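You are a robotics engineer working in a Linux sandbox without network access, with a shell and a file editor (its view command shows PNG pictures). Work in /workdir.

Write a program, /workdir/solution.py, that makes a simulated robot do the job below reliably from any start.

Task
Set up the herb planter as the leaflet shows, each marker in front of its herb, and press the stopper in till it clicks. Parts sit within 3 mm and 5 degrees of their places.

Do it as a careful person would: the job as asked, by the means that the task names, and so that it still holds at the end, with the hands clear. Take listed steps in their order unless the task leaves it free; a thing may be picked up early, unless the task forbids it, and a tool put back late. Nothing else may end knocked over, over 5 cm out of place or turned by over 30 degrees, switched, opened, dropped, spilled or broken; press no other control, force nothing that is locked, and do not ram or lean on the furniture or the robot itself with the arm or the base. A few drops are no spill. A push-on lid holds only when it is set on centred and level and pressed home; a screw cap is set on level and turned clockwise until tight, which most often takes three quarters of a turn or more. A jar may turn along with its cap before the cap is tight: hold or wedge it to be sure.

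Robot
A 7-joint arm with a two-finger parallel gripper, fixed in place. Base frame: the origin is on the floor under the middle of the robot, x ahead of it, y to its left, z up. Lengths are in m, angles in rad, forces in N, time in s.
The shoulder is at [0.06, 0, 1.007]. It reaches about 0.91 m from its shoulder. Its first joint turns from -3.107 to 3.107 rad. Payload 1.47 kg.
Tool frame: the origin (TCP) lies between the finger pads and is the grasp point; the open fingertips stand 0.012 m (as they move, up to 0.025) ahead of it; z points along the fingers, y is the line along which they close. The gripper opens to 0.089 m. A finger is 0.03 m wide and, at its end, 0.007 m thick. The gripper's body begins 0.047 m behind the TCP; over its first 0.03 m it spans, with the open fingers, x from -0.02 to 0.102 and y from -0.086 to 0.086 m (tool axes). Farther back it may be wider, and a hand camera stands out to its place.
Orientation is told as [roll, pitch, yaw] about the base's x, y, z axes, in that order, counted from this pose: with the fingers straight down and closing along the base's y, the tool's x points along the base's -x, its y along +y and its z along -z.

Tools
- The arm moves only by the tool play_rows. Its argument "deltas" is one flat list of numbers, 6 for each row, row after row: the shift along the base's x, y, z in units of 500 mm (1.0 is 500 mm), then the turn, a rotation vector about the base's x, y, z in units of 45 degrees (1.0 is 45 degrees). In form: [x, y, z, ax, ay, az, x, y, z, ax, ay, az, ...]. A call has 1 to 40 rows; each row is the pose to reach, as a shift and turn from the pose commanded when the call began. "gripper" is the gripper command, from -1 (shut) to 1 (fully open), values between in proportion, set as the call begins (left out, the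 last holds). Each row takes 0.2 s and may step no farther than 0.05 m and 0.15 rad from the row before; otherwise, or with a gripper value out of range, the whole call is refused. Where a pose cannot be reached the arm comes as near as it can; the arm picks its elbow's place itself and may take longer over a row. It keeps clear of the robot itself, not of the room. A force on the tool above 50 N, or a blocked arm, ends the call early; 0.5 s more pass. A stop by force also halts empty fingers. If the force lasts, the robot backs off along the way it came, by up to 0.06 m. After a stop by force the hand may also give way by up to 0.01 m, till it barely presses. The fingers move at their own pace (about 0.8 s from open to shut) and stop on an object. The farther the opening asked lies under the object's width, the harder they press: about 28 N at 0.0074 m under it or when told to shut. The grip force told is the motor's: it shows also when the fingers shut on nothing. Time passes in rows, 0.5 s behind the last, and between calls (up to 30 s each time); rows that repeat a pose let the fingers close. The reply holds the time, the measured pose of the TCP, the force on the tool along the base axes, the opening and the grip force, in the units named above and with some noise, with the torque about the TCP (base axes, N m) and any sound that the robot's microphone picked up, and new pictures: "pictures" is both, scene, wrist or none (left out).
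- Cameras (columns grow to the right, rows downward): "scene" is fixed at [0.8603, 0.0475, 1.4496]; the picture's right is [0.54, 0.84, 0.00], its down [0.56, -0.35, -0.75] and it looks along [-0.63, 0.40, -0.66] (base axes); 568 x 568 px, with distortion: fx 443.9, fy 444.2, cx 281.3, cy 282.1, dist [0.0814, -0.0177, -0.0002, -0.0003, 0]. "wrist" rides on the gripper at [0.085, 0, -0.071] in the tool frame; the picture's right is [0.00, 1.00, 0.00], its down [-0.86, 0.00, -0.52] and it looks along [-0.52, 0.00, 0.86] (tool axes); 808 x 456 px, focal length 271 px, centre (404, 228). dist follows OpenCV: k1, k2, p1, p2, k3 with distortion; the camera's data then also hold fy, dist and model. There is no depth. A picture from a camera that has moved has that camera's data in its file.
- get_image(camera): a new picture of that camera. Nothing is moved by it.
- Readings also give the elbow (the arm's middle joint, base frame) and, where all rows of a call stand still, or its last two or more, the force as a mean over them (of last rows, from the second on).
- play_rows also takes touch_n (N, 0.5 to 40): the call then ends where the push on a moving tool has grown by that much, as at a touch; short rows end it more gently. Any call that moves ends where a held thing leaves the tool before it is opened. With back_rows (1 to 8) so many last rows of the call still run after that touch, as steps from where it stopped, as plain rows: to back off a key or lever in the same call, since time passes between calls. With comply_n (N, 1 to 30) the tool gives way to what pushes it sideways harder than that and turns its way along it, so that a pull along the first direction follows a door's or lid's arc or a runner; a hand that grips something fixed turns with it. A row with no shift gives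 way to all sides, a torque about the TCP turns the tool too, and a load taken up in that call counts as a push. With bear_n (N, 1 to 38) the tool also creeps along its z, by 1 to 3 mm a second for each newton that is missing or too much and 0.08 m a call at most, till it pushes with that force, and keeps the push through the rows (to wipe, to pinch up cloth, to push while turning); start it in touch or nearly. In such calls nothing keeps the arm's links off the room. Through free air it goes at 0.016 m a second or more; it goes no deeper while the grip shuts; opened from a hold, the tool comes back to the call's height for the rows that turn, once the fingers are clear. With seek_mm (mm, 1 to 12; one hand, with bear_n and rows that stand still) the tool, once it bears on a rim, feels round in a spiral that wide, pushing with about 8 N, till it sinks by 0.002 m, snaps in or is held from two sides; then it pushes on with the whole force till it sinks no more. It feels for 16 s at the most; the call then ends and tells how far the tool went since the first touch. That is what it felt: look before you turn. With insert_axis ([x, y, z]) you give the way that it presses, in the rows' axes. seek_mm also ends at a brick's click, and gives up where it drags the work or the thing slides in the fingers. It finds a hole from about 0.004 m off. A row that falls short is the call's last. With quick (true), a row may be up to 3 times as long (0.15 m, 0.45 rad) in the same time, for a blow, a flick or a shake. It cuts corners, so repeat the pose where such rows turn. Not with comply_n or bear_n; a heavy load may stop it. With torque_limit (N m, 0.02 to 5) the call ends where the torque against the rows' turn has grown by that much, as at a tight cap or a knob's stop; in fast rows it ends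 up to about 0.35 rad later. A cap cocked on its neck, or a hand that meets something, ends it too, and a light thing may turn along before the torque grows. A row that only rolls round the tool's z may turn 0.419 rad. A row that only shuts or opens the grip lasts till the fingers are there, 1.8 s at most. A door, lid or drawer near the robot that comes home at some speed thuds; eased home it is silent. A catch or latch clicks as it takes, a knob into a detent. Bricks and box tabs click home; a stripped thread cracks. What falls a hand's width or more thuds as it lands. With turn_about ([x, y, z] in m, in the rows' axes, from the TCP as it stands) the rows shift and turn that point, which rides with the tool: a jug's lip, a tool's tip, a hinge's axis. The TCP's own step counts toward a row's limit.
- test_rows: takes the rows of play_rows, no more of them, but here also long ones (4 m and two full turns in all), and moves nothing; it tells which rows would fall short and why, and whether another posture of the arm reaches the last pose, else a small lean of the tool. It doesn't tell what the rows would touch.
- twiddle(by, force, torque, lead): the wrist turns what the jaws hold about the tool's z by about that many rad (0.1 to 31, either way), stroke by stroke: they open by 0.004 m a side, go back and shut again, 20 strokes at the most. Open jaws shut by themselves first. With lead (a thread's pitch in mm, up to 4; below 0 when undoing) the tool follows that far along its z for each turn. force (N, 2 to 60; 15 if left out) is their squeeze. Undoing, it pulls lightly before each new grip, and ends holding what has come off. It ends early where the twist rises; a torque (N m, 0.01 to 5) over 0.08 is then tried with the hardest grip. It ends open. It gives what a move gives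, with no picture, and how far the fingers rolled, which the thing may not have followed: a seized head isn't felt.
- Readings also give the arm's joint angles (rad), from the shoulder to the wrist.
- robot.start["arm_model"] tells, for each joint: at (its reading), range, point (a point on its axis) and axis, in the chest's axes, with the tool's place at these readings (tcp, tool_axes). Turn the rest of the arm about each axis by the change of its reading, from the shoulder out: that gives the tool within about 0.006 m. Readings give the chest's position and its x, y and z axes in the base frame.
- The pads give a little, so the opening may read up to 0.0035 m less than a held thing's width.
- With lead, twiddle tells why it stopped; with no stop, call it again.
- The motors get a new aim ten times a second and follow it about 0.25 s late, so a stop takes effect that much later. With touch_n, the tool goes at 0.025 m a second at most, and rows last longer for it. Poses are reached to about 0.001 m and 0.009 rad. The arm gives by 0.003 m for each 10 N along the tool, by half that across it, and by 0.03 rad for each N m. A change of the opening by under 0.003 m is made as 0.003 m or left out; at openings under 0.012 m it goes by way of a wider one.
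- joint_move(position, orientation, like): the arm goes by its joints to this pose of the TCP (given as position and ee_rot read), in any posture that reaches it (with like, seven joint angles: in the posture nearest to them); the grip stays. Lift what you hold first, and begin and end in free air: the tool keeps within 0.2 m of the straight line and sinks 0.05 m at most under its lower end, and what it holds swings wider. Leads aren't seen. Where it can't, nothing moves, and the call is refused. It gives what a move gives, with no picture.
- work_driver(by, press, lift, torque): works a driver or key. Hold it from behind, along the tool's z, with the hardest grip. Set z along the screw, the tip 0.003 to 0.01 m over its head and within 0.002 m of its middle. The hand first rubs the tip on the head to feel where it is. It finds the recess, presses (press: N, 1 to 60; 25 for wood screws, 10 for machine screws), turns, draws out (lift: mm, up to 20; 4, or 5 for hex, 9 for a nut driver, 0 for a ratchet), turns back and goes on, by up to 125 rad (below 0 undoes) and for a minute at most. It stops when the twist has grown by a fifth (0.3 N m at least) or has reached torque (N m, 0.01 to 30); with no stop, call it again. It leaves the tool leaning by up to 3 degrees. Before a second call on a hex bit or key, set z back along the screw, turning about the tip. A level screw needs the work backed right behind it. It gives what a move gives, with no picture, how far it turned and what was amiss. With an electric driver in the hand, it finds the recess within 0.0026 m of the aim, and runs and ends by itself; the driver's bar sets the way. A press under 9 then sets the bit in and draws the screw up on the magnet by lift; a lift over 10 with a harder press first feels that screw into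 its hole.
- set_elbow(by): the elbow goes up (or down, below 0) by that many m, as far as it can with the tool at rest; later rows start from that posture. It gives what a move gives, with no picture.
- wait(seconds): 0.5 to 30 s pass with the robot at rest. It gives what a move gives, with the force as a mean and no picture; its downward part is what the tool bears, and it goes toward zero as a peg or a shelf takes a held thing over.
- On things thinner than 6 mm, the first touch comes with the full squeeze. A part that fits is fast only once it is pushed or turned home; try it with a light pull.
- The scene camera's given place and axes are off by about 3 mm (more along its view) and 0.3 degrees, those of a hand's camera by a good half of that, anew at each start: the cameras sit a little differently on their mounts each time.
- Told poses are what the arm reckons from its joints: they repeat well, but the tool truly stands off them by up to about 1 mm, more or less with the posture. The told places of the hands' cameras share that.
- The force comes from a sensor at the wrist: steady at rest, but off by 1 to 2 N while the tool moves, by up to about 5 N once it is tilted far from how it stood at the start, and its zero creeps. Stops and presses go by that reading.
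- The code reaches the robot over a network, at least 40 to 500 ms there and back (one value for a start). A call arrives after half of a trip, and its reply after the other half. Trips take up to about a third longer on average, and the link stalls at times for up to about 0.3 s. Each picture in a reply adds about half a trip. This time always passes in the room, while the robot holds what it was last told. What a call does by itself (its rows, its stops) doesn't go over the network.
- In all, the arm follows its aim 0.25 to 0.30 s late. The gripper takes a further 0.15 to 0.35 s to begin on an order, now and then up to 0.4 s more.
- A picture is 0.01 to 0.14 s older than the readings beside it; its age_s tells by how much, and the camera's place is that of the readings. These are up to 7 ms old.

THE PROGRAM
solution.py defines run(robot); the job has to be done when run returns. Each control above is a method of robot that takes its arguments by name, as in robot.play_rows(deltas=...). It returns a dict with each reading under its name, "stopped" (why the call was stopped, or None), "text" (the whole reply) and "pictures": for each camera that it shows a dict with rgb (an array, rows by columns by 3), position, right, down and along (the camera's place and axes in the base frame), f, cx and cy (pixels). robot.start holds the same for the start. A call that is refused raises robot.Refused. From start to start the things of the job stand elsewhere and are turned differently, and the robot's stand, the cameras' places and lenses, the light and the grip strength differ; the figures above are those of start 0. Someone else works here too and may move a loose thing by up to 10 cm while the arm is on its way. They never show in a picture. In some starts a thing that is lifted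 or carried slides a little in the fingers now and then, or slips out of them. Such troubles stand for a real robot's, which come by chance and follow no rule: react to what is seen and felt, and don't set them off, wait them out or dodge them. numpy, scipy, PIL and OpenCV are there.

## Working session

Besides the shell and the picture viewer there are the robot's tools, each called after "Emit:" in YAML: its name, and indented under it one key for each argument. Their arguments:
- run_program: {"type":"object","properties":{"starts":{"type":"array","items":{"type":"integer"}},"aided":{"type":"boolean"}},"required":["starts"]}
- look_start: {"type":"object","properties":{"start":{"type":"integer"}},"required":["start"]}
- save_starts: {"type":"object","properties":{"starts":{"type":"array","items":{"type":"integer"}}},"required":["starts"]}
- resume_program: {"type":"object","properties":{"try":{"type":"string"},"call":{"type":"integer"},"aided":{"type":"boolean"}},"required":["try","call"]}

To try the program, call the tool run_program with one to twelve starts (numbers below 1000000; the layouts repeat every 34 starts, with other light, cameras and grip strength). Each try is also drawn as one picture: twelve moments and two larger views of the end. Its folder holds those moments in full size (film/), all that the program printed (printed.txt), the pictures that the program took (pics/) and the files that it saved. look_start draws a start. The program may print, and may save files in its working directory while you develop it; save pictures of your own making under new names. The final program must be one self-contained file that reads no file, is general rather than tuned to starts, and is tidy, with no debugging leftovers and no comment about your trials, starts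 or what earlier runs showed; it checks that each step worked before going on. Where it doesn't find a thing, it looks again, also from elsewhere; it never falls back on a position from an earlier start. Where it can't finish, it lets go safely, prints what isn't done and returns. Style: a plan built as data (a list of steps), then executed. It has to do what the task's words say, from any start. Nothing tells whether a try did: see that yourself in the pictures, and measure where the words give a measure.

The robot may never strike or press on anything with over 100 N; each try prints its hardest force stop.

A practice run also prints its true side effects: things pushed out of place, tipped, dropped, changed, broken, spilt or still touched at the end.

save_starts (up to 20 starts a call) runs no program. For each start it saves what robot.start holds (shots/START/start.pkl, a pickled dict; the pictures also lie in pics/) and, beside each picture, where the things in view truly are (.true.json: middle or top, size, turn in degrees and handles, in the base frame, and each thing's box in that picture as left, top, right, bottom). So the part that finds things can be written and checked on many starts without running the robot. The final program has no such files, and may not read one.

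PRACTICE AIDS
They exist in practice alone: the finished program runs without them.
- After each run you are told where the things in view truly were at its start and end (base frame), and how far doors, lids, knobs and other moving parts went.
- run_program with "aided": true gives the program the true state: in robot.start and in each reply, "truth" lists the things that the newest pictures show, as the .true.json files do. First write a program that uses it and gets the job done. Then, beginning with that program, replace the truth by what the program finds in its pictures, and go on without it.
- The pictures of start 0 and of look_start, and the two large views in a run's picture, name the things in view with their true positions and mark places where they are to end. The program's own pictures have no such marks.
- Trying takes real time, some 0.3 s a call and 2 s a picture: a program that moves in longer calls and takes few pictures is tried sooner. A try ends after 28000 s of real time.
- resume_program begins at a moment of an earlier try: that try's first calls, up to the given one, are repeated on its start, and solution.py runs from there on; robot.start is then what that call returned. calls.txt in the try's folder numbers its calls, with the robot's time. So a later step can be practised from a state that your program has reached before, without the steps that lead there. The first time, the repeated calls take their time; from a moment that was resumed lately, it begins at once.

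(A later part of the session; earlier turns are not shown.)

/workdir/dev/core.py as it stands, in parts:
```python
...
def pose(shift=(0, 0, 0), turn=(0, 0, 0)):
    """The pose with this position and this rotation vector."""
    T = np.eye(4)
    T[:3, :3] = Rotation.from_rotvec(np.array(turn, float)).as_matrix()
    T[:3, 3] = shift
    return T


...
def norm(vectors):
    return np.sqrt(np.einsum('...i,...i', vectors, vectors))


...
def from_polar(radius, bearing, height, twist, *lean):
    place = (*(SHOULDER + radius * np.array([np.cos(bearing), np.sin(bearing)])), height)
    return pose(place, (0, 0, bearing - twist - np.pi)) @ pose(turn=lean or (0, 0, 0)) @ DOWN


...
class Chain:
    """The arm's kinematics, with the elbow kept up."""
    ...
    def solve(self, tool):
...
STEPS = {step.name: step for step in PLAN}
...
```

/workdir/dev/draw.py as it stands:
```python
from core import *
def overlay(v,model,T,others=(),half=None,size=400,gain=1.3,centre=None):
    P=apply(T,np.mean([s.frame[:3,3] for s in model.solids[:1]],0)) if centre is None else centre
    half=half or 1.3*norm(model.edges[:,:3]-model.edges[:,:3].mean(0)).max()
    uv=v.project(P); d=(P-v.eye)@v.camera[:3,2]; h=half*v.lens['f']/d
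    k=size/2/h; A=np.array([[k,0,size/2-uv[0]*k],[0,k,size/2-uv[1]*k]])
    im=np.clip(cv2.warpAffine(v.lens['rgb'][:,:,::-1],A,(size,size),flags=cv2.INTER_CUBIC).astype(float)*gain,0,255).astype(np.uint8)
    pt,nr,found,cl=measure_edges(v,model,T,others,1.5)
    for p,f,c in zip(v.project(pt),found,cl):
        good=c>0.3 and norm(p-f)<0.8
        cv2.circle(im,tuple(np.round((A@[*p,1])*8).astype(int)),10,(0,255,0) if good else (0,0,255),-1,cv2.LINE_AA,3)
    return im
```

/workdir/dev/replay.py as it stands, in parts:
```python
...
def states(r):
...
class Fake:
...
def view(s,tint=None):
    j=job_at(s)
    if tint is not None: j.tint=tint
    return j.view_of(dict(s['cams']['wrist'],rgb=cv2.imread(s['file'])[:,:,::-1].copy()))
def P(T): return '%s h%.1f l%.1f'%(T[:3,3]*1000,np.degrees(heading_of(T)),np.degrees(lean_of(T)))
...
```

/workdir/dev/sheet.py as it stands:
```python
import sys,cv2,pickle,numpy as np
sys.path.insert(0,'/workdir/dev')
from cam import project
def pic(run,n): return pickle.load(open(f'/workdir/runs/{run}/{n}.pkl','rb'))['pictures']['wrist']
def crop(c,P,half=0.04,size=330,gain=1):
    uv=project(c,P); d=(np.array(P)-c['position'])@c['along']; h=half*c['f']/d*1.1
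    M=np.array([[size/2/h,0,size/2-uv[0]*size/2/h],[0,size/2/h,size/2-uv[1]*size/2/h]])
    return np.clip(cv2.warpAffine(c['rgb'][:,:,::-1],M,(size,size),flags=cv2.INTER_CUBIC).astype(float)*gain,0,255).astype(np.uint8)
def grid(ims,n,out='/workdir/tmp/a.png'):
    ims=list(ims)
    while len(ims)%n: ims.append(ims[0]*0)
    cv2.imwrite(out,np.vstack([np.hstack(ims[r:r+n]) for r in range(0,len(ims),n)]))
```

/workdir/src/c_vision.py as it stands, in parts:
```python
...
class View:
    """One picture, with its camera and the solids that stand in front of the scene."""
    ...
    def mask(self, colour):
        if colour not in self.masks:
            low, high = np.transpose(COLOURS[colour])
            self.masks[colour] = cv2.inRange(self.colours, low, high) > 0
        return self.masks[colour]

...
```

View /workdir/tmp/a.png

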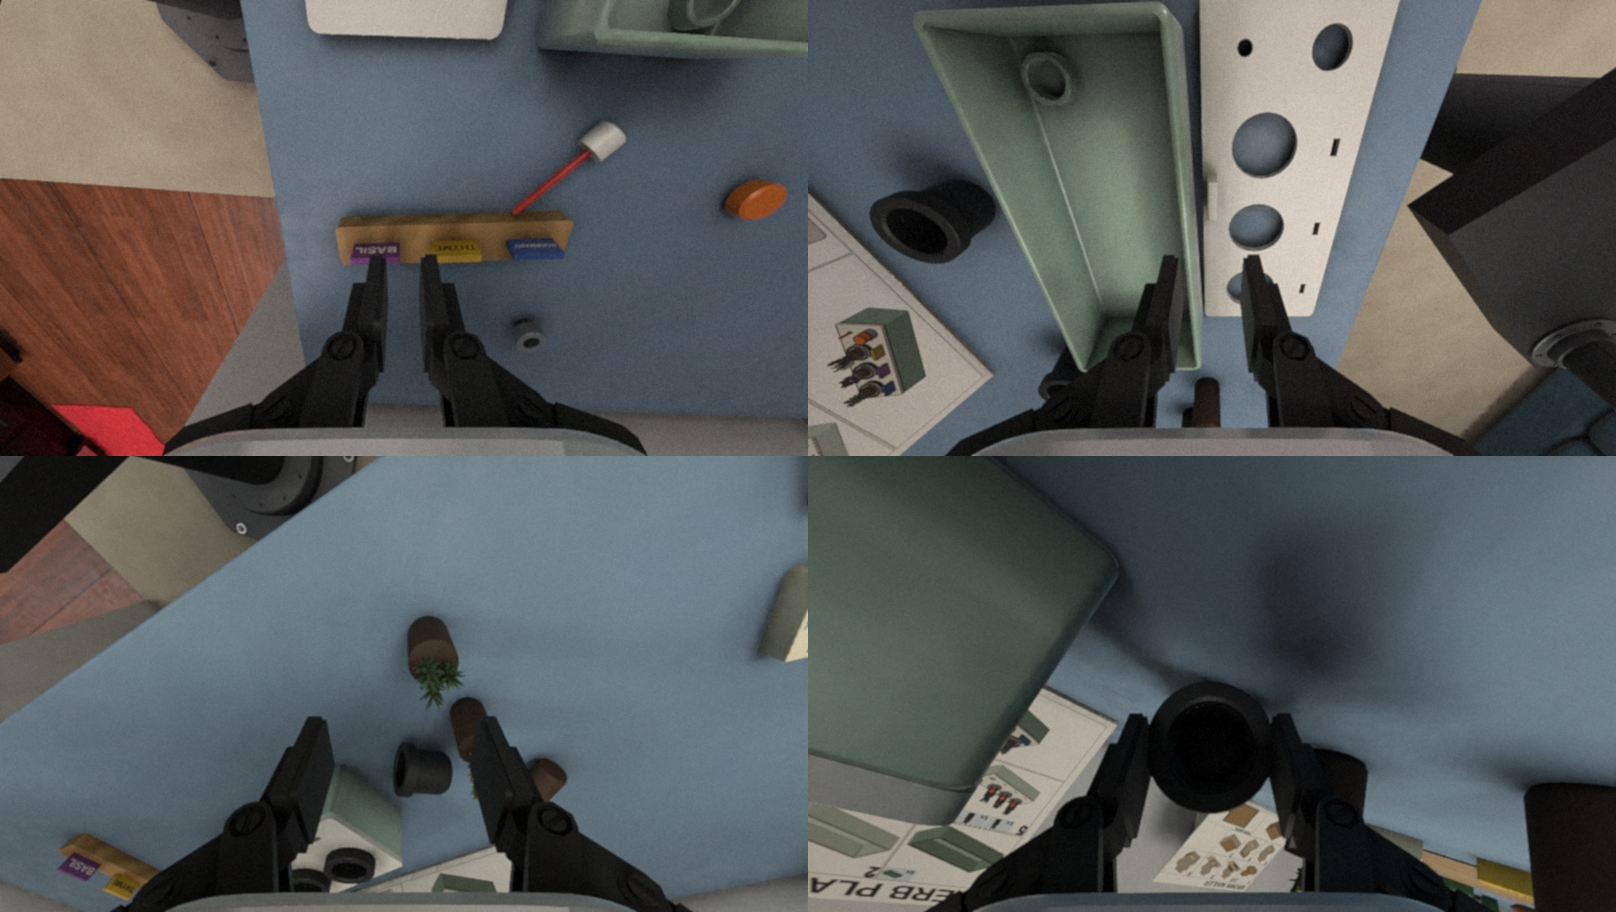

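```bash
cd /workdir; cat > dev/t2.py <<'E'
from replay import *
S=states('025_start177')
print([t for t in S[20]['truth'] if 'marker' in t['name']][-2:])
st=Fake().start; print(st['arm_model']['range'])
c=Chain(st)
for lean in (0,20,30,42,48):
    print(lean,[np.round(c.solve(from_polar(r,0,0.80,0,0,np.radians(lean),0))[[1,3,4,5]],2).tolist() for r in (0.4,0.5,0.6,0.7)])
S=states('025_start180')
for k in range(56,66):
    print(k,[(t['centre'],t['tilt']) for t in S[k]['truth'] if 'basil seed' in t['name']],P(S[k]['tool']))
E
dev/py dev/t2.py
```

```text
[{'name': 'thyme marker', 'centre': [0.527, 0.147, 0.762], 'size': [0.04, 0.007, 0.036], 'yaw': 52.0, 'tilt': 0, 'foot_top_z': [0.744, 0.78]}, {'name': 'marker holder', 'centre': [0.527, 0.147, 0.749], 'size': [0.04, 0.2, 0.018], 'yaw': -38.0, 'tilt': 0, 'foot_top_z': [0.74, 0.758]}]
[[-3.05433, 3.05433], [-2.02458, 2.05949], [-3.05433, 3.05433], [-0.05236, 3.15905], [-3.05433, 3.05433], [-1.65806, 3.10669], [-3.05433, 3.05433]]
0 [[0.08, 2.5, 0.0, 0.56], [0.35, 2.12, 0.0, 0.68], [0.63, 1.66, -0.0, 0.85], [1.03, 0.94, -0.0, 1.16]]
20 [[-0.0, 2.79, -0.0, 0.01], [0.25, 2.43, -0.0, 0.11], [0.49, 2.04, -0.0, 0.26], [0.76, 1.56, -0.0, 0.47]]
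30 [[0.05, 2.89, 0.0, -0.33], [0.27, 2.55, 0.0, -0.2], [0.48, 2.17, -0.0, -0.04], [0.72, 1.73, -0.0, 0.16]]
42 [[0.24, 2.96, 0.0, -0.79], [0.37, 2.63, 0.0, -0.6], [0.54, 2.28, 0.0, -0.41], [0.74, 1.86, 0.0, -0.2]]
48 [[0.38, 2.96, 0.0, -1.04], [0.45, 2.65, 0.0, -0.8], [0.59, 2.3, 0.0, -0.59], [0.77, 1.9, 0.0, -0.37]]
56 [([0.633, 0.241, 0.758], 90)] [426.44 292.92 876.45] h-104.9 l173.9
57 [([0.633, 0.241, 0.758], 90)] [422.69 295.93 822.44] h-105.4 l173.9
58 [([0.633, 0.241, 0.758], 90)] [422.61 296.41 803.29] h-104.9 l174.0
59 [([0.633, 0.241, 0.758], 90)] [613.6  156.01 959.69] h75.8 l179.8
60 [([0.633, 0.241, 0.758], 90)] [662.57 215.5  960.08] h-160.5 l179.9
61 [([0.633, 0.241, 0.758], 90)] [483.26 156.93 959.76] h-69.7 l179.7
62 [([0.633, 0.241, 0.758], 90)] [447.51  71.31 898.38] h-79.5 l179.8
63 [([0.633, 0.241, 0.758], 90)] [643.28  71.95 896.66] h-112.9 l179.8
64 [([0.633, 0.241, 0.758], 90)] [383.39 201.15 897.4 ] h-28.0 l179.9
65 [([0.633, 0.241, 0.758], 90)] [498.18 131.1  894.48] h48.4 l140.8
```

```bash
cd /workdir; grep -E "truly moved|stop:|== |travel|choose" runs/025_start180/log.txt | sed 's/ \+/ /g' | cut -c1-190 | sed -n '/rosemary cup/,/thyme cup/p'; cat > dev/t2.py <<'E'
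from replay import *
S=states('025_start180')
for k in range(38,57):
    print(k,[(t['centre'],t['tilt']) for t in S[k]['truth'] if 'basil seed' in t['name']],P(S[k]['tool']),S[k]['load'])
print({k:P(T) for k,T in S[40]['loose'].items()})
E
dev/py dev/t2.py
```

```text
[c116 p43 t268] == rosemary cup
[c116 p43 t268] choose_grasp ('rosemary cup', 0.055, 0.075, '[514.5 355. 802.1] h105.0 l0.0', [0.58, 0.66, 0.8, 1.97, -0.0, -0.0, 0.0], '[-0. 0. 62.1] r[ 0. 180. 0.]') 1.8s
[c118 p43 t274] travel ('[514.5 355. 874.1] h105.0 l0.0', ([0.66, 0.45, 0.01, 1.72, -0.01, 0.98, 1.98], 1.2489)) 2.6s
[c128 p46 t300] truly moved purple basil seedling [ 42. -45. -33.] tilt 90 yaw 43.0
[c129 p46 t304] travel ('[566.1 37.1 920. ] h-94.8 l0.4', ([-0.26, 0.18, 0.35, 1.97, -0.08, 1.0, -1.36], 1.2859)) 17.1s
[c136 p49 t317] == basil cup
[c136 p49 t317] choose_grasp ('basil cup', 0.055, 0.075, '[655.8 159.5 803.5] h75.0 l6.0', [0.62, 0.26, 0.8, 2.09, 0.0, 0.1, -0.0], '[ 1.1 0. 63.5] r[ -0. -174. -0.]') 2.3s
[c139 p49 t328] travel ('[655.8 159.5 876. ] h75.0 l6.0', ([0.38, 0.63, -0.12, 1.42, -0.02, 1.14, 2.12], 1.2129)) 6.4s
[c149 p52 t351] travel ('[578.9 -31.5 919.6] h129.9 l6.1', ([0.03, 0.17, -0.06, 1.99, -0.08, 0.92, 0.88], 1.2872)) 9.5s
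[c156 p55 t364] == thyme cup
38 [([0.591, 0.286, 0.791], 0)] [ 442.19 -123.38  929.16] h101.5 l179.8 deck
39 [([0.591, 0.286, 0.791], 0)] [622.69 -59.55 897.84] h100.5 l179.3 deck
40 [([0.591, 0.286, 0.791], 0)] [623.21 -60.14 871.68] h100.5 l179.7 deck
41 [([0.591, 0.286, 0.791], 0)] [622.55 -59.27 871.56] h100.0 l179.8 deck
42 [([0.591, 0.286, 0.791], 0)] [622.62 -59.52 872.04] h100.5 l179.5 deck
43 [([0.591, 0.286, 0.791], 0)] [622.78 -59.81 882.19] h100.4 l179.7 None
44 [([0.591, 0.286, 0.791], 0)] [514.23 355.21 874.05] h105.0 l179.9 None
45 [([0.591, 0.286, 0.791], 0)] [512.37 357.9  821.55] h104.4 l179.9 None
46 [([0.591, 0.286, 0.791], 0)] [511.6  358.22 803.05] h105.4 l179.6 None
47 [([0.633, 0.241, 0.758], 90)] [565.98  36.94 919.58] h-95.0 l179.8 rosemary cup
48 [([0.633, 0.241, 0.758], 90)] [566.47  37.02 878.2 ] h-94.5 l179.4 rosemary cup
49 [([0.633, 0.241, 0.758], 90)] [565.68  36.88 877.46] h-94.5 l179.5 None
50 [([0.633, 0.241, 0.758], 90)] [656.69 159.27 876.28] h75.2 l174.2 None
51 [([0.633, 0.241, 0.758], 90)] [657.73 158.81 823.33] h74.7 l173.7 None
52 [([0.633, 0.241, 0.758], 90)] [658.   158.46 802.61] h74.2 l173.9 None
53 [([0.633, 0.241, 0.758], 90)] [579.58 -31.76 920.27] h130.1 l174.2 basil cup
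54 [([0.633, 0.241, 0.758], 90)] [578.84 -31.28 877.55] h130.1 l173.8 basil cup
55 [([0.633, 0.241, 0.758], 90)] [578.76 -30.84 879.61] h129.9 l173.8 None
56 [([0.633, 0.241, 0.758], 90)] [426.44 292.92 876.45] h-104.9 l173.9 None
{'rosemary cup': '[514.5 355.  740. ] h-0.0 l0.0', 'basil cup': '[655.5 158.5 740. ] h-0.0 l0.0', 'rosemary seedling': '[389.25 222.25 740.  ] h-0.0 l0.0', 'thyme seedling': '[486.75 222.25 740.  ] h-0.0 l0.0', 'rosemary marker': '[ 602.06 -371.19  744.  ] h3.7 l0.0', 'basil marker': '[ 466.13 -372.12  744.  ] h-3.7 l0.0', 'thyme marker': '[ 532.69 -367.44  744.  ] h-3.7 l0.0', 'filler neck': '[ 696. -167.  740.] h-0.0 l0.0', 'stopper': '[ 679.88 -253.62  740.  ] h-0.0 l0.0', 'thyme cup': '[426. 292. 740.] h-0.0 l0.0'}
```

```bash
cd /workdir; for r in runs/02[1235]*; do echo -n "$(basename $r | cut -c10-) "; grep -E "search .* (6|12) " $r/log.txt | head -15 | sed -E "s/.*search ([a-z ]+) [0-9]+ \['([0-9.]+).*/\2/; s/.*search.*/--/" | tr '\n' ' '; echo; done; cat > dev/t2.py <<'E'
from replay import *
ims=[]
for r,T in (('025_start180',pose((0.591,0.286,0.74))),('025_start183',pose((0.603,0.33,0.74)))):
  S=states(r); m=STEPS['basil seedling'].model
  vs=[view(S[k],S[12]['tint']) for k in range(2,8)]
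  vs=sorted(vs,key=lambda v:norm(v.eye-T[:3,3]))[:4]
  for v in vs: ims.append(overlay(v,m,T,half=0.08,size=300))
  for v in vs:
    w=View.__new__(View); w.__dict__.update(v.__dict__); w.lens=dict(v.lens,rgb=np.dstack([v.mask('purple leaves')*255,v.mask('brown')*255,v.mask('table')*255]).astype(np.uint8)); ims.append(overlay(w,m,T,half=0.08,size=300))
sgrid(ims,4)
E
dev/py dev/t2.py
```

```text
138 0.96 0.83 0.79 0.97 0.80 0.61 0.53 0.57 0.67 0.39 0.40 0.53 0.73 0.90 0.73 
142 0.96 0.83 0.71 0.97 0.62 0.65 0.56 0.78 0.77 0.53 0.55 0.56 0.72 0.86 0.81 
144 0.97 0.88 0.47 0.97 0.53 0.49 0.49 0.65 0.89 0.46 0.44 0.56 0.64 0.83 0.74 
152 0.92 0.93 0.76 0.97 0.66 0.63 0.62 0.74 0.79 0.59 0.49 0.47 0.70 0.91 0.81 
162 0.96 0.92 0.55 0.97 0.72 0.66 0.66 0.63 0.68 0.22 0.45 0.42 0.59 0.87 0.52 
166 0.89 0.64 0.56 0.97 0.67 0.58 0.20 0.76 0.39 0.31 0.38 0.36 0.63 0.67 0.61 
170 0.93 0.91 0.59 0.97 0.75 0.62 0.59 0.76 0.61 0.57 0.49 0.70 0.71 0.67 0.69 
171 0.95 0.95 0.77 0.89 0.71 0.62 0.52 0.60 0.45 0.33 0.46 0.62 0.66 0.86 0.78 
173 0.97 0.86 0.72 0.89 0.65 0.55 0.53 0.79 0.57 0.41 0.44 0.39 0.55 0.57 0.66 
182 0.96 0.69 0.42 0.95 0.61 0.62 0.58 0.68 0.70 0.61 0.43 0.62 0.63 0.56 0.69 
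186 0.96 0.93 0.83 0.97 0.63 0.61 0.53 0.55 0.78 0.64 0.43 0.45 0.62 0.76 0.83 
200 0.89 0.55 0.54 0.98 0.69 0.67 0.51 0.78 0.39 0.32 0.37 0.36 0.60 0.74 0.60 
173 0.97 0.86 0.72 0.90 0.68 0.53 0.56 0.74 0.57 0.36 0.43 0.46 0.55 0.57 0.68 
181 0.90 0.84 0.56 0.94 0.66 0.65 0.63 0.57 0.72 0.39 0.58 0.55 0.68 0.86 0.78 
192 0.91 0.75 0.59 0.93 0.55 0.57 0.49 0.45 0.55 0.25 0.48 0.62 0.65 0.79 0.56 
198 0.96 0.78 0.65 0.97 0.63 0.55 0.43 0.69 0.83 0.52 0.54 0.71 0.59 0.68 0.84 
200 0.91 0.54 0.48 0.98 0.64 0.63 0.57 0.75 0.42 0.30 0.39 0.36 0.60 0.71 0.62 
201 0.90 0.86 0.55 0.92 0.67 0.66 0.53 0.03 0.54 0.32 0.39 0.59 0.66 0.93 0.65 
177 0.92 0.87 0.54 0.97 0.63 0.59 0.57 0.60 0.59 0.44 0.43 0.45 0.63 0.84 0.65 
179 0.96 0.83 0.83 0.97 0.65 0.60 0.59 0.63 0.44 0.28 0.44 0.60 0.55 0.79 0.67 
180 0.97 0.93 0.49 0.97 0.68 0.54 0.26 0.51 0.02 0.44 0.41 0.52 0.66 0.54 0.57 
183 0.91 0.85 0.51 0.97 0.72 0.70 0.63 0.50 0.00 0.52 0.38 0.42 0.63 0.87 0.59 
```

View /workdir/tmp/a.png

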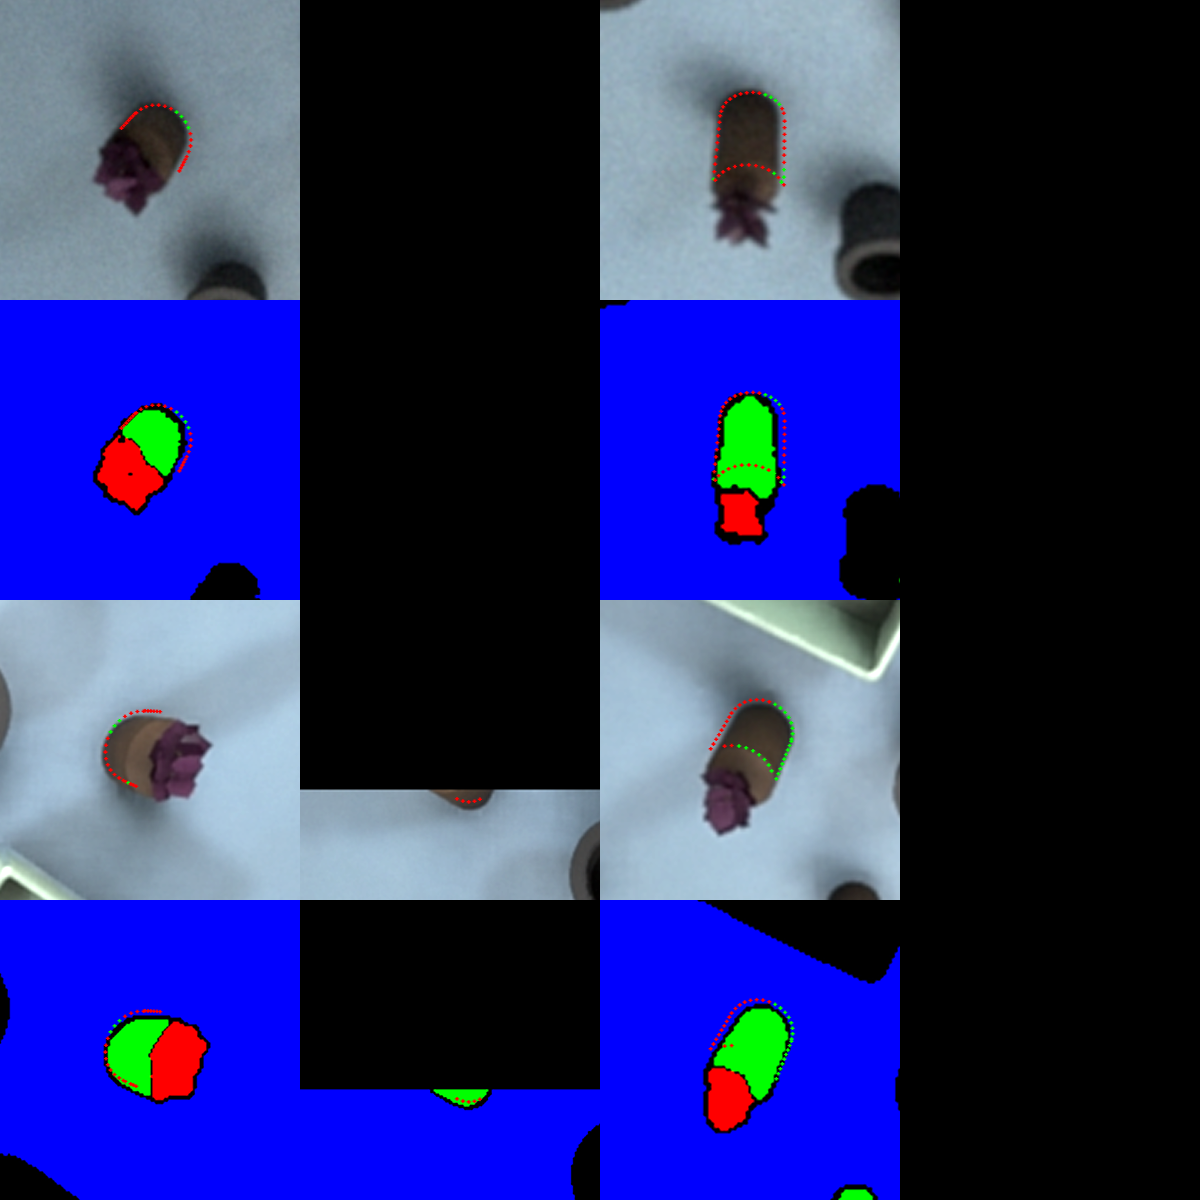

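```bash
cd /workdir; wc -l src/*; cat src/a_head.py src/b_models.py
```

```text
  162 src/a_head.py
  165 src/b_models.py
  389 src/c_vision.py
  260 src/d_arm.py
   84 src/e_plan.py
  681 src/f_job.py
  121 src/z_debug.py
   32 src/z_drop.py
 1894 total
"""Assembles the herb planter in the order of its leaflet.

Every part has a small edge model.  Parts are found by matching those models to the colours in the
pictures, and located finely by fitting the edges.  Each step of PLAN is then done in the same way:
find the part, grip it, measure how it sits in the fingers and where its seat is, lower it under force
control, let go and check the result.  Lengths are in m, angles in rad, poses are 4 x 4 matrices.
"""
from contextlib import suppress
from dataclasses import dataclass, field, replace
from functools import cached_property, lru_cache, partial, reduce
from itertools import compress
from operator import itemgetter

import cv2
import numpy as np
from scipy.interpolate import BPoly
from scipy.spatial.transform import Rotation

TABLE_Z = 0.74
UP = np.array([0.0, 0.0, 1.0])
by_score = itemgetter(0)


# ---------------------------------------------------------------- geometry

def pose(shift=(0, 0, 0), turn=(0, 0, 0)):
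    """The pose with this position and this rotation vector."""
    T = np.eye(4)
    T[:3, :3] = Rotation.from_rotvec(np.array(turn, float)).as_matrix()
    T[:3, 3] = shift
    return T


def yawed(angle):
    return pose(turn=(0, 0, angle))


def pitched(angle):
    return pose(turn=(0, angle, 0))


def raised(T, height):
    return pose((0, 0, height)) @ T


def inverse(T):
    return np.linalg.inv(T)


def apply(T, points):
    return np.asarray(points, float) @ T[:3, :3].T + T[:3, 3]


def turn_of(T):
    return Rotation.from_matrix(T[:3, :3]).as_rotvec()


def heading_of(T):
    """The turn about the vertical that best describes where a pose's y points."""
    return np.arctan2(-T[0, 1], T[1, 1])


def lean_of(T):
    """The angle between a pose's z and the vertical."""
    return np.arccos(np.clip(T[2, 2], -1, 1))


def wrap(angle):
    return (angle + np.pi) % (2 * np.pi) - np.pi


def norm(vectors):
    return np.sqrt(np.einsum('...i,...i', vectors, vectors))


def apart(A, B):
    return norm(A[:3, 3] - B[:3, 3])


@dataclass
class Solid:
    """A box, or a cylinder along z, for the clearance and line-of-sight tests."""
    frame: np.ndarray
    half: np.ndarray
    round: bool = False

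    def at(self, T):
        return Solid(T @ self.frame, self.half, self.round)

    @cached_property
    def bounds(self):
        """The least and the greatest x, y and z."""
        reach = np.abs(self.frame[:3, :3]) @ self.half
        return np.array([self.frame[:3, 3] - reach, self.frame[:3, 3] + reach])

    def local(self, points):
        return (points - self.frame[:3, 3]) @ self.frame[:3, :3]

    def distance(self, points):
        x, y, z = np.abs(self.local(points)).T
        a, b, c = self.half
        out = np.array([np.sqrt(x * x + y * y) - a, z - c] if self.round else [x - a, y - b, z - c])
        return (np.sqrt((np.maximum(out, 0) ** 2).sum(0)) + np.minimum(out.max(0), 0)).T

    def surface(self, spacing):
        """Points spread over the faces."""
        ticks = [np.linspace(-h, h, int(np.ceil(2 * h / spacing)) + 1) for h in self.half]
        p = np.stack(np.meshgrid(*ticks), -1).reshape(-1, 3)
        p = p[(np.abs(p) > self.half - 1e-9).any(1)]
        if self.round:
            p[:, :2] *= (np.abs(p[:, :2]).max(1) / (norm(p[:, :2]) + 1e-12))[:, None]
        return apply(self.frame, p)

    def hides(self, eye, points, margin):
        """Which points have this solid, grown by margin, between them and the eye."""
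        start, half = self.local(eye), self.half + margin
        ray = self.local(points) - start + 1e-12
        a, b = (-half - start) / ray, (half - start) / ray
        enter, leave = reduce(np.maximum, np.minimum(a, b).T).T, reduce(np.minimum, np.maximum(a, b).T).T
        if self.round:
            square = (ray[..., :2] ** 2).sum(-1)
            middle = -(ray[..., :2] @ start[:2]) / square
            spread = middle ** 2 - (start[:2] @ start[:2] - half[0] ** 2) / square
            root = np.sqrt(np.maximum(spread, 0))
            enter, leave = np.maximum(enter, middle - root), np.minimum(leave, middle + root)
        return (enter < leave) & (enter < 1) & (leave > 0)


def box(length, width, z0, z1, x=0.0, y=0.0):
    return Solid(pose((x, y, (z0 + z1) / 2)), np.array([length, width, abs(z1 - z0)]) / 2)


def cylinder(radius, z0, z1, x=0.0, y=0.0):
    return Solid(pose((x, y, (z0 + z1) / 2)), np.array([radius, radius, (z1 - z0) / 2]), True)


def placed(solids, T):
    return [solid.at(T) for solid in solids]


def extent(solids):
    """The heights of the lowest and of the highest point."""
    heights = np.concatenate([solid.surface(0.01)[:, 2] for solid in solids])
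    return heights.min(), heights.max()


def nearby(solids, points, within):
    """The solids that come near the box around these points."""
    columns, bounds = points.T.copy(), np.reshape([solid.bounds for solid in solids], (-1, 2, 3))
    return compress(solids, ((bounds[:, 0] < columns.max(1) + within) & (bounds[:, 1] > columns.min(1) - within)).all(1))


def gaps(points, solids, within=0.03):
    """How near the points come to each solid; those that stay farther off than `within` may be left out."""
    return np.array([within] + [solid.distance(points).min() for solid in nearby(solids, points, within)])


def unhidden(eye, points, solids, margin=0.0):
    seen = np.ones(points.shape[:-1], bool)
    for solid in nearby(solids, np.vstack([eye, points.reshape(-1, 3)]), 2 * margin):
        seen &= ~solid.hides(eye, points, margin)
    return seen
# ---------------------------------------------------------------- the parts
# An edge sample is a row of 13 numbers: its point, its direction, the normals of the two faces that
# meet there, and whether it also shows as a crease (else only where it is part of the outline).

def edge_rows(points, along, first, second, crease):
    columns = [np.broadcast_to(np.asarray(c, float), points.shape) for c in (points, along, first, second)]
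    return np.hstack(columns + [np.full((len(points), 1), float(crease))])


def spokes(count, phase=0.0):
    angles = (np.arange(count) + phase) * 2 * np.pi / count
    return np.stack([np.cos(angles), np.sin(angles), 0 * angles], 1)


def ring(radius, z, face, count=32, centre=(0, 0), hole=False, crease=False):
    """A circular edge of a top (face 1) or bottom (face -1) face."""
    out = spokes(count)
    return edge_rows(out * radius + (*centre, z), np.cross(UP, out), face * UP, -out if hole else out, crease)


def flank(radius, z0, z1, levels):
    """The straight outlines of a cylinder."""
    return np.vstack([edge_rows(spokes(48) * radius + z * UP, UP, spokes(48, -0.5), spokes(48, 0.5), False)
                      for z in np.linspace(z0, z1, levels)])


def border(length, width, z, face, counts, inset, centre=(0, 0), hole=False, crease=False):
    """The four edges of a rectangular face, without its corners."""
    rows = []
    for side, out in enumerate(spokes(4)):
        along = np.cross(UP, out)
        reach, span = ((length, width), (width, length))[side % 2]
        steps = np.linspace(inset - span / 2, span / 2 - inset, counts[1 - side % 2])[:, None]
        rows.append(edge_rows(out * reach / 2 + steps * along + (*centre, z), along, face * UP,
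                              -out if hole else out, crease))
    return np.vstack(rows)


def corners(length, width, z0, z1, levels):
    """The four upright edges of a box."""
    heights = np.linspace(z0, z1, levels)[:, None] * UP
    return np.vstack([edge_rows(heights + (x * length / 2, y * width / 2, 0), UP, (x, 0, 0), (0, y, 0), False)
                      for x in (-1, 1) for y in (-1, 1)])


def rounded(rows, radius):
    """The same square edges, rounded off."""
    def normal(angle):
        return np.cos(angle) * rows[:, 6:9] + np.sin(angle) * rows[:, 9:12]

    centres = rows[:, :3] - radius * (rows[:, 6:9] + rows[:, 9:12])
    return np.vstack([edge_rows(centres + radius * normal(a), rows[:, 3:6], normal(a - np.pi / 12),
                                normal(a + np.pi / 12), False) for a in np.radians((15, 45, 75))])


def column(radius, z0, z1):
    return np.vstack([spokes(4, k / 2) * radius + z * UP for k, z in enumerate(np.linspace(z0, z1, 3))])


@dataclass
class Model:
    """A part in its own frame: z up, the origin under its middle."""
    colour: str
    outline: np.ndarray                  # edges of the body that has this colour
    solids: list
    details: np.ndarray = None           # further edges, for the fine fit
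    spots: list = field(default_factory=list)    # (points, colour, whether it is expected there)
    hollow: bool = False                 # the spots mark holes, which show only from above
    anchor: tuple = (0, 0, 0)            # a point that shows the colour
    symmetry: int = 0                    # equal positions in a full turn; 0 for a round part
    probe: float = 0.003                 # how far to each side of an edge colours are sampled
    shading: float = 1.0                 # weight of brightness against hue in an edge
    likeness: float = 0.4                # the least colour score that counts as a match
    tipping: float = np.pi               # how far from upright it may come to lie

    @property
    def edges(self):
        return self.outline if self.details is None else np.vstack([self.outline, self.details])

    @property
    def size(self):
        """How far the part reaches from its anchor."""
        return norm(self.edges[:, :3] - self.anchor).max()


CUP_HOLES = [(-0.095, 0.012), (-0.025, 0.012), (0.045, 0.012)]
MARKER_SLOTS = [(x, -0.040) for x, _ in CUP_HOLES]
FILLER_HOLE, FLOAT_HOLE, TAB = (0.106, -0.024), (0.106, 0.030), (0.010, 0.050)

PLANTER = Model(
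    'green', rounded(np.vstack([border(0.270, 0.115, 0.065, 1, (30, 14), 0.012),
                                border(0.270, 0.115, 0, -1, (30, 14), 0.012)]), 0.002),
    [box(0.270, 0.004, 0, 0.065, y=side * 0.0555) for side in (-1, 1)]
    + [box(0.004, 0.115, 0, 0.065, x=side * 0.133) for side in (-1, 1)]
    + [box(0.270, 0.115, 0, 0.0045), cylinder(0.0152, 0, 0.0175, *FLOAT_HOLE)],
    anchor=(0, 0, 0.05), symmetry=2, probe=0.008, shading=0.15, likeness=0.7)
DECK = Model(
    'white', np.vstack([border(0.270, 0.115, 0.013, 1, (30, 14), 0.010, crease=True)]
                       + [ring(0.024, 0.013, 1, 32, c, hole=True, crease=True) for c in CUP_HOLES]),
    [box(0.270, 0.115, 0.007, 0.013), box(0.260, 0.105, 0, 0.007), box(0.032, 0.008, 0.013, 0.034, *TAB)],
    details=np.vstack([border(0.270, 0.115, 0.007, -1, (30, 14), 0.010),
                       ring(0.0125, 0.013, 1, 24, FILLER_HOLE, hole=True, crease=True),
                       ring(0.0049, 0.013, 1, 12, FLOAT_HOLE, hole=True, crease=True)]
                      + [border(0.013, 0.005, 0.013, 1, (4, 2), 0.0015, c, hole=True, crease=True)
                         for c in MARKER_SLOTS]),
    spots=[(np.array([(*c, 0.013) for c in CUP_HOLES + [FILLER_HOLE]]), 'white', False)],
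    hollow=True, anchor=(-0.06, -0.022, 0.013), symmetry=1, probe=0.008, likeness=0.6, tipping=0.65)
FLOAT = Model(
    'pale', np.vstack([ring(0.011, 0.020, 1, crease=True), ring(0.0107, 0.0007, -1), flank(0.011, 0.004, 0.016, 3)]),
    [cylinder(0.011, 0, 0.020), cylinder(0.003, 0.020, 0.089)],
    details=flank(0.003, 0.028, 0.084, 14), spots=[(column(0, 0.04, 0.08), 'red', True)],
    anchor=(0, 0, 0.016), tipping=2.2)
CUP = Model(
    'black', np.vstack([ring(0.0274, 0.052, 1, 48, crease=True), ring(0.0278, 0.040, -1), ring(0.0214, 0.0008, -1),
                        flank(0.0279, 0.043, 0.049, 2), flank(0.0234, 0.008, 0.035, 6)]),
    [cylinder(0.023, 0, 0.040), cylinder(0.0275, 0.040, 0.052)],
    details=ring(0.0205, 0.052, 1, hole=True, crease=True), spots=[(column(0.008, 0.050, 0.052), 'shade', True)],
    hollow=True, anchor=(0, 0, 0.045), probe=0.004, likeness=0.35)
NECK = Model(
    'grey', np.vstack([ring(0.0167, 0.0245, 1, 40, crease=True), ring(0.0168, 0.010, -1),
                       flank(0.0168, 0.013, 0.022, 3)]),
    [cylinder(0.0113, 0, 0.010), cylinder(0.0168, 0.010, 0.025)],
    details=np.vstack([ring(0.0091, 0.0245, 1, hole=True, crease=True), ring(0.011, 0, -1, 24)]),
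    spots=[(column(0.003, 0.024, 0.025), 'dim', True), (spokes(12) * 0.013 + 0.025 * UP, 'dim', False)],
    hollow=True, anchor=(0.012, 0, 0.025))
STOPPER = Model(
    'orange', np.vstack([ring(0.0158, 0.017, 1, 40), ring(0.016, 0.006, -1), flank(0.016, 0.008, 0.015, 3)]),
    [cylinder(0.008, 0, 0.006), cylinder(0.016, 0.006, 0.019)],
    details=np.vstack([ring(0.0141, 0.019, 1, crease=True), ring(0.0078, 0, -1, 24)]), anchor=(0, 0, 0.015))


def seedling(leaves):
    return Model(
        'brown', np.vstack([ring(0.0177, 0.0025, -1), flank(0.018, 0.005, 0.053, 10)]),
        [cylinder(0.018, 0, 0.058), cylinder(0.019, 0.064, 0.102)], details=ring(0.018, 0.058, 1, crease=True),
        spots=[(column(0.004, 0.070, 0.084), leaves, True)], anchor=(0, 0, 0.025), probe=0.005, likeness=0.18)


def marker(colour):
    foot = border(0.0396, 0.0065, 0.0143, -1, (16, 3), 0.0015)
    return Model(
        colour, np.vstack([border(0.0394, 0.0061, 0.036, 1, (12, 3), 0.0015, crease=True),
                           foot[np.abs(foot[:, 0]) > 0.007], corners(0.0397, 0.0067, 0.017, 0.033, 5)]),
        [box(0.011, 0.003, 0, 0.014), box(0.040, 0.007, 0.014, 0.036)],
        details=np.vstack([border(0.0115, 0.0026, 0, -1, (5, 1), 0.0015), corners(0.0118, 0.003, 0.003, 0.010, 4)]),
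        anchor=(0, 0, 0.033), symmetry=2, probe=0.0025, shading=0.4, likeness=0.25)


def leaflet():
    """The leaning card; its origin is the middle of its foot, and it faces along -y."""
    face = pose(turn=(np.radians(62), 0, 0)) @ pose((0, 0.15, 0))
    rows = border(0.42, 0.30, 0, 1, (24, 16), 0.01, crease=True)
    rows = rows[rows[:, 1] < 0.05]
    turned = [rows[:, k:k + 3] @ face[:3, :3].T for k in (3, 6, 9)]
    return Model(
        'paper', np.hstack([apply(face, rows[:, :3]), *turned, rows[:, 12:]]),
        [box(0.42, 0.30, -0.10, 0).at(face)],
        spots=[(np.array([(x, -0.012, 0) for x in np.linspace(-0.2, 0.2, 15)]), 'table', True)],
        anchor=(0, 0.004, 0.008), symmetry=1, probe=0.012, likeness=0.35)


LEAFLET = leaflet()
HOLDER = box(0.040, 0.070, -0.004, 0.014)        # a marker's share of the bar that it comes in
```

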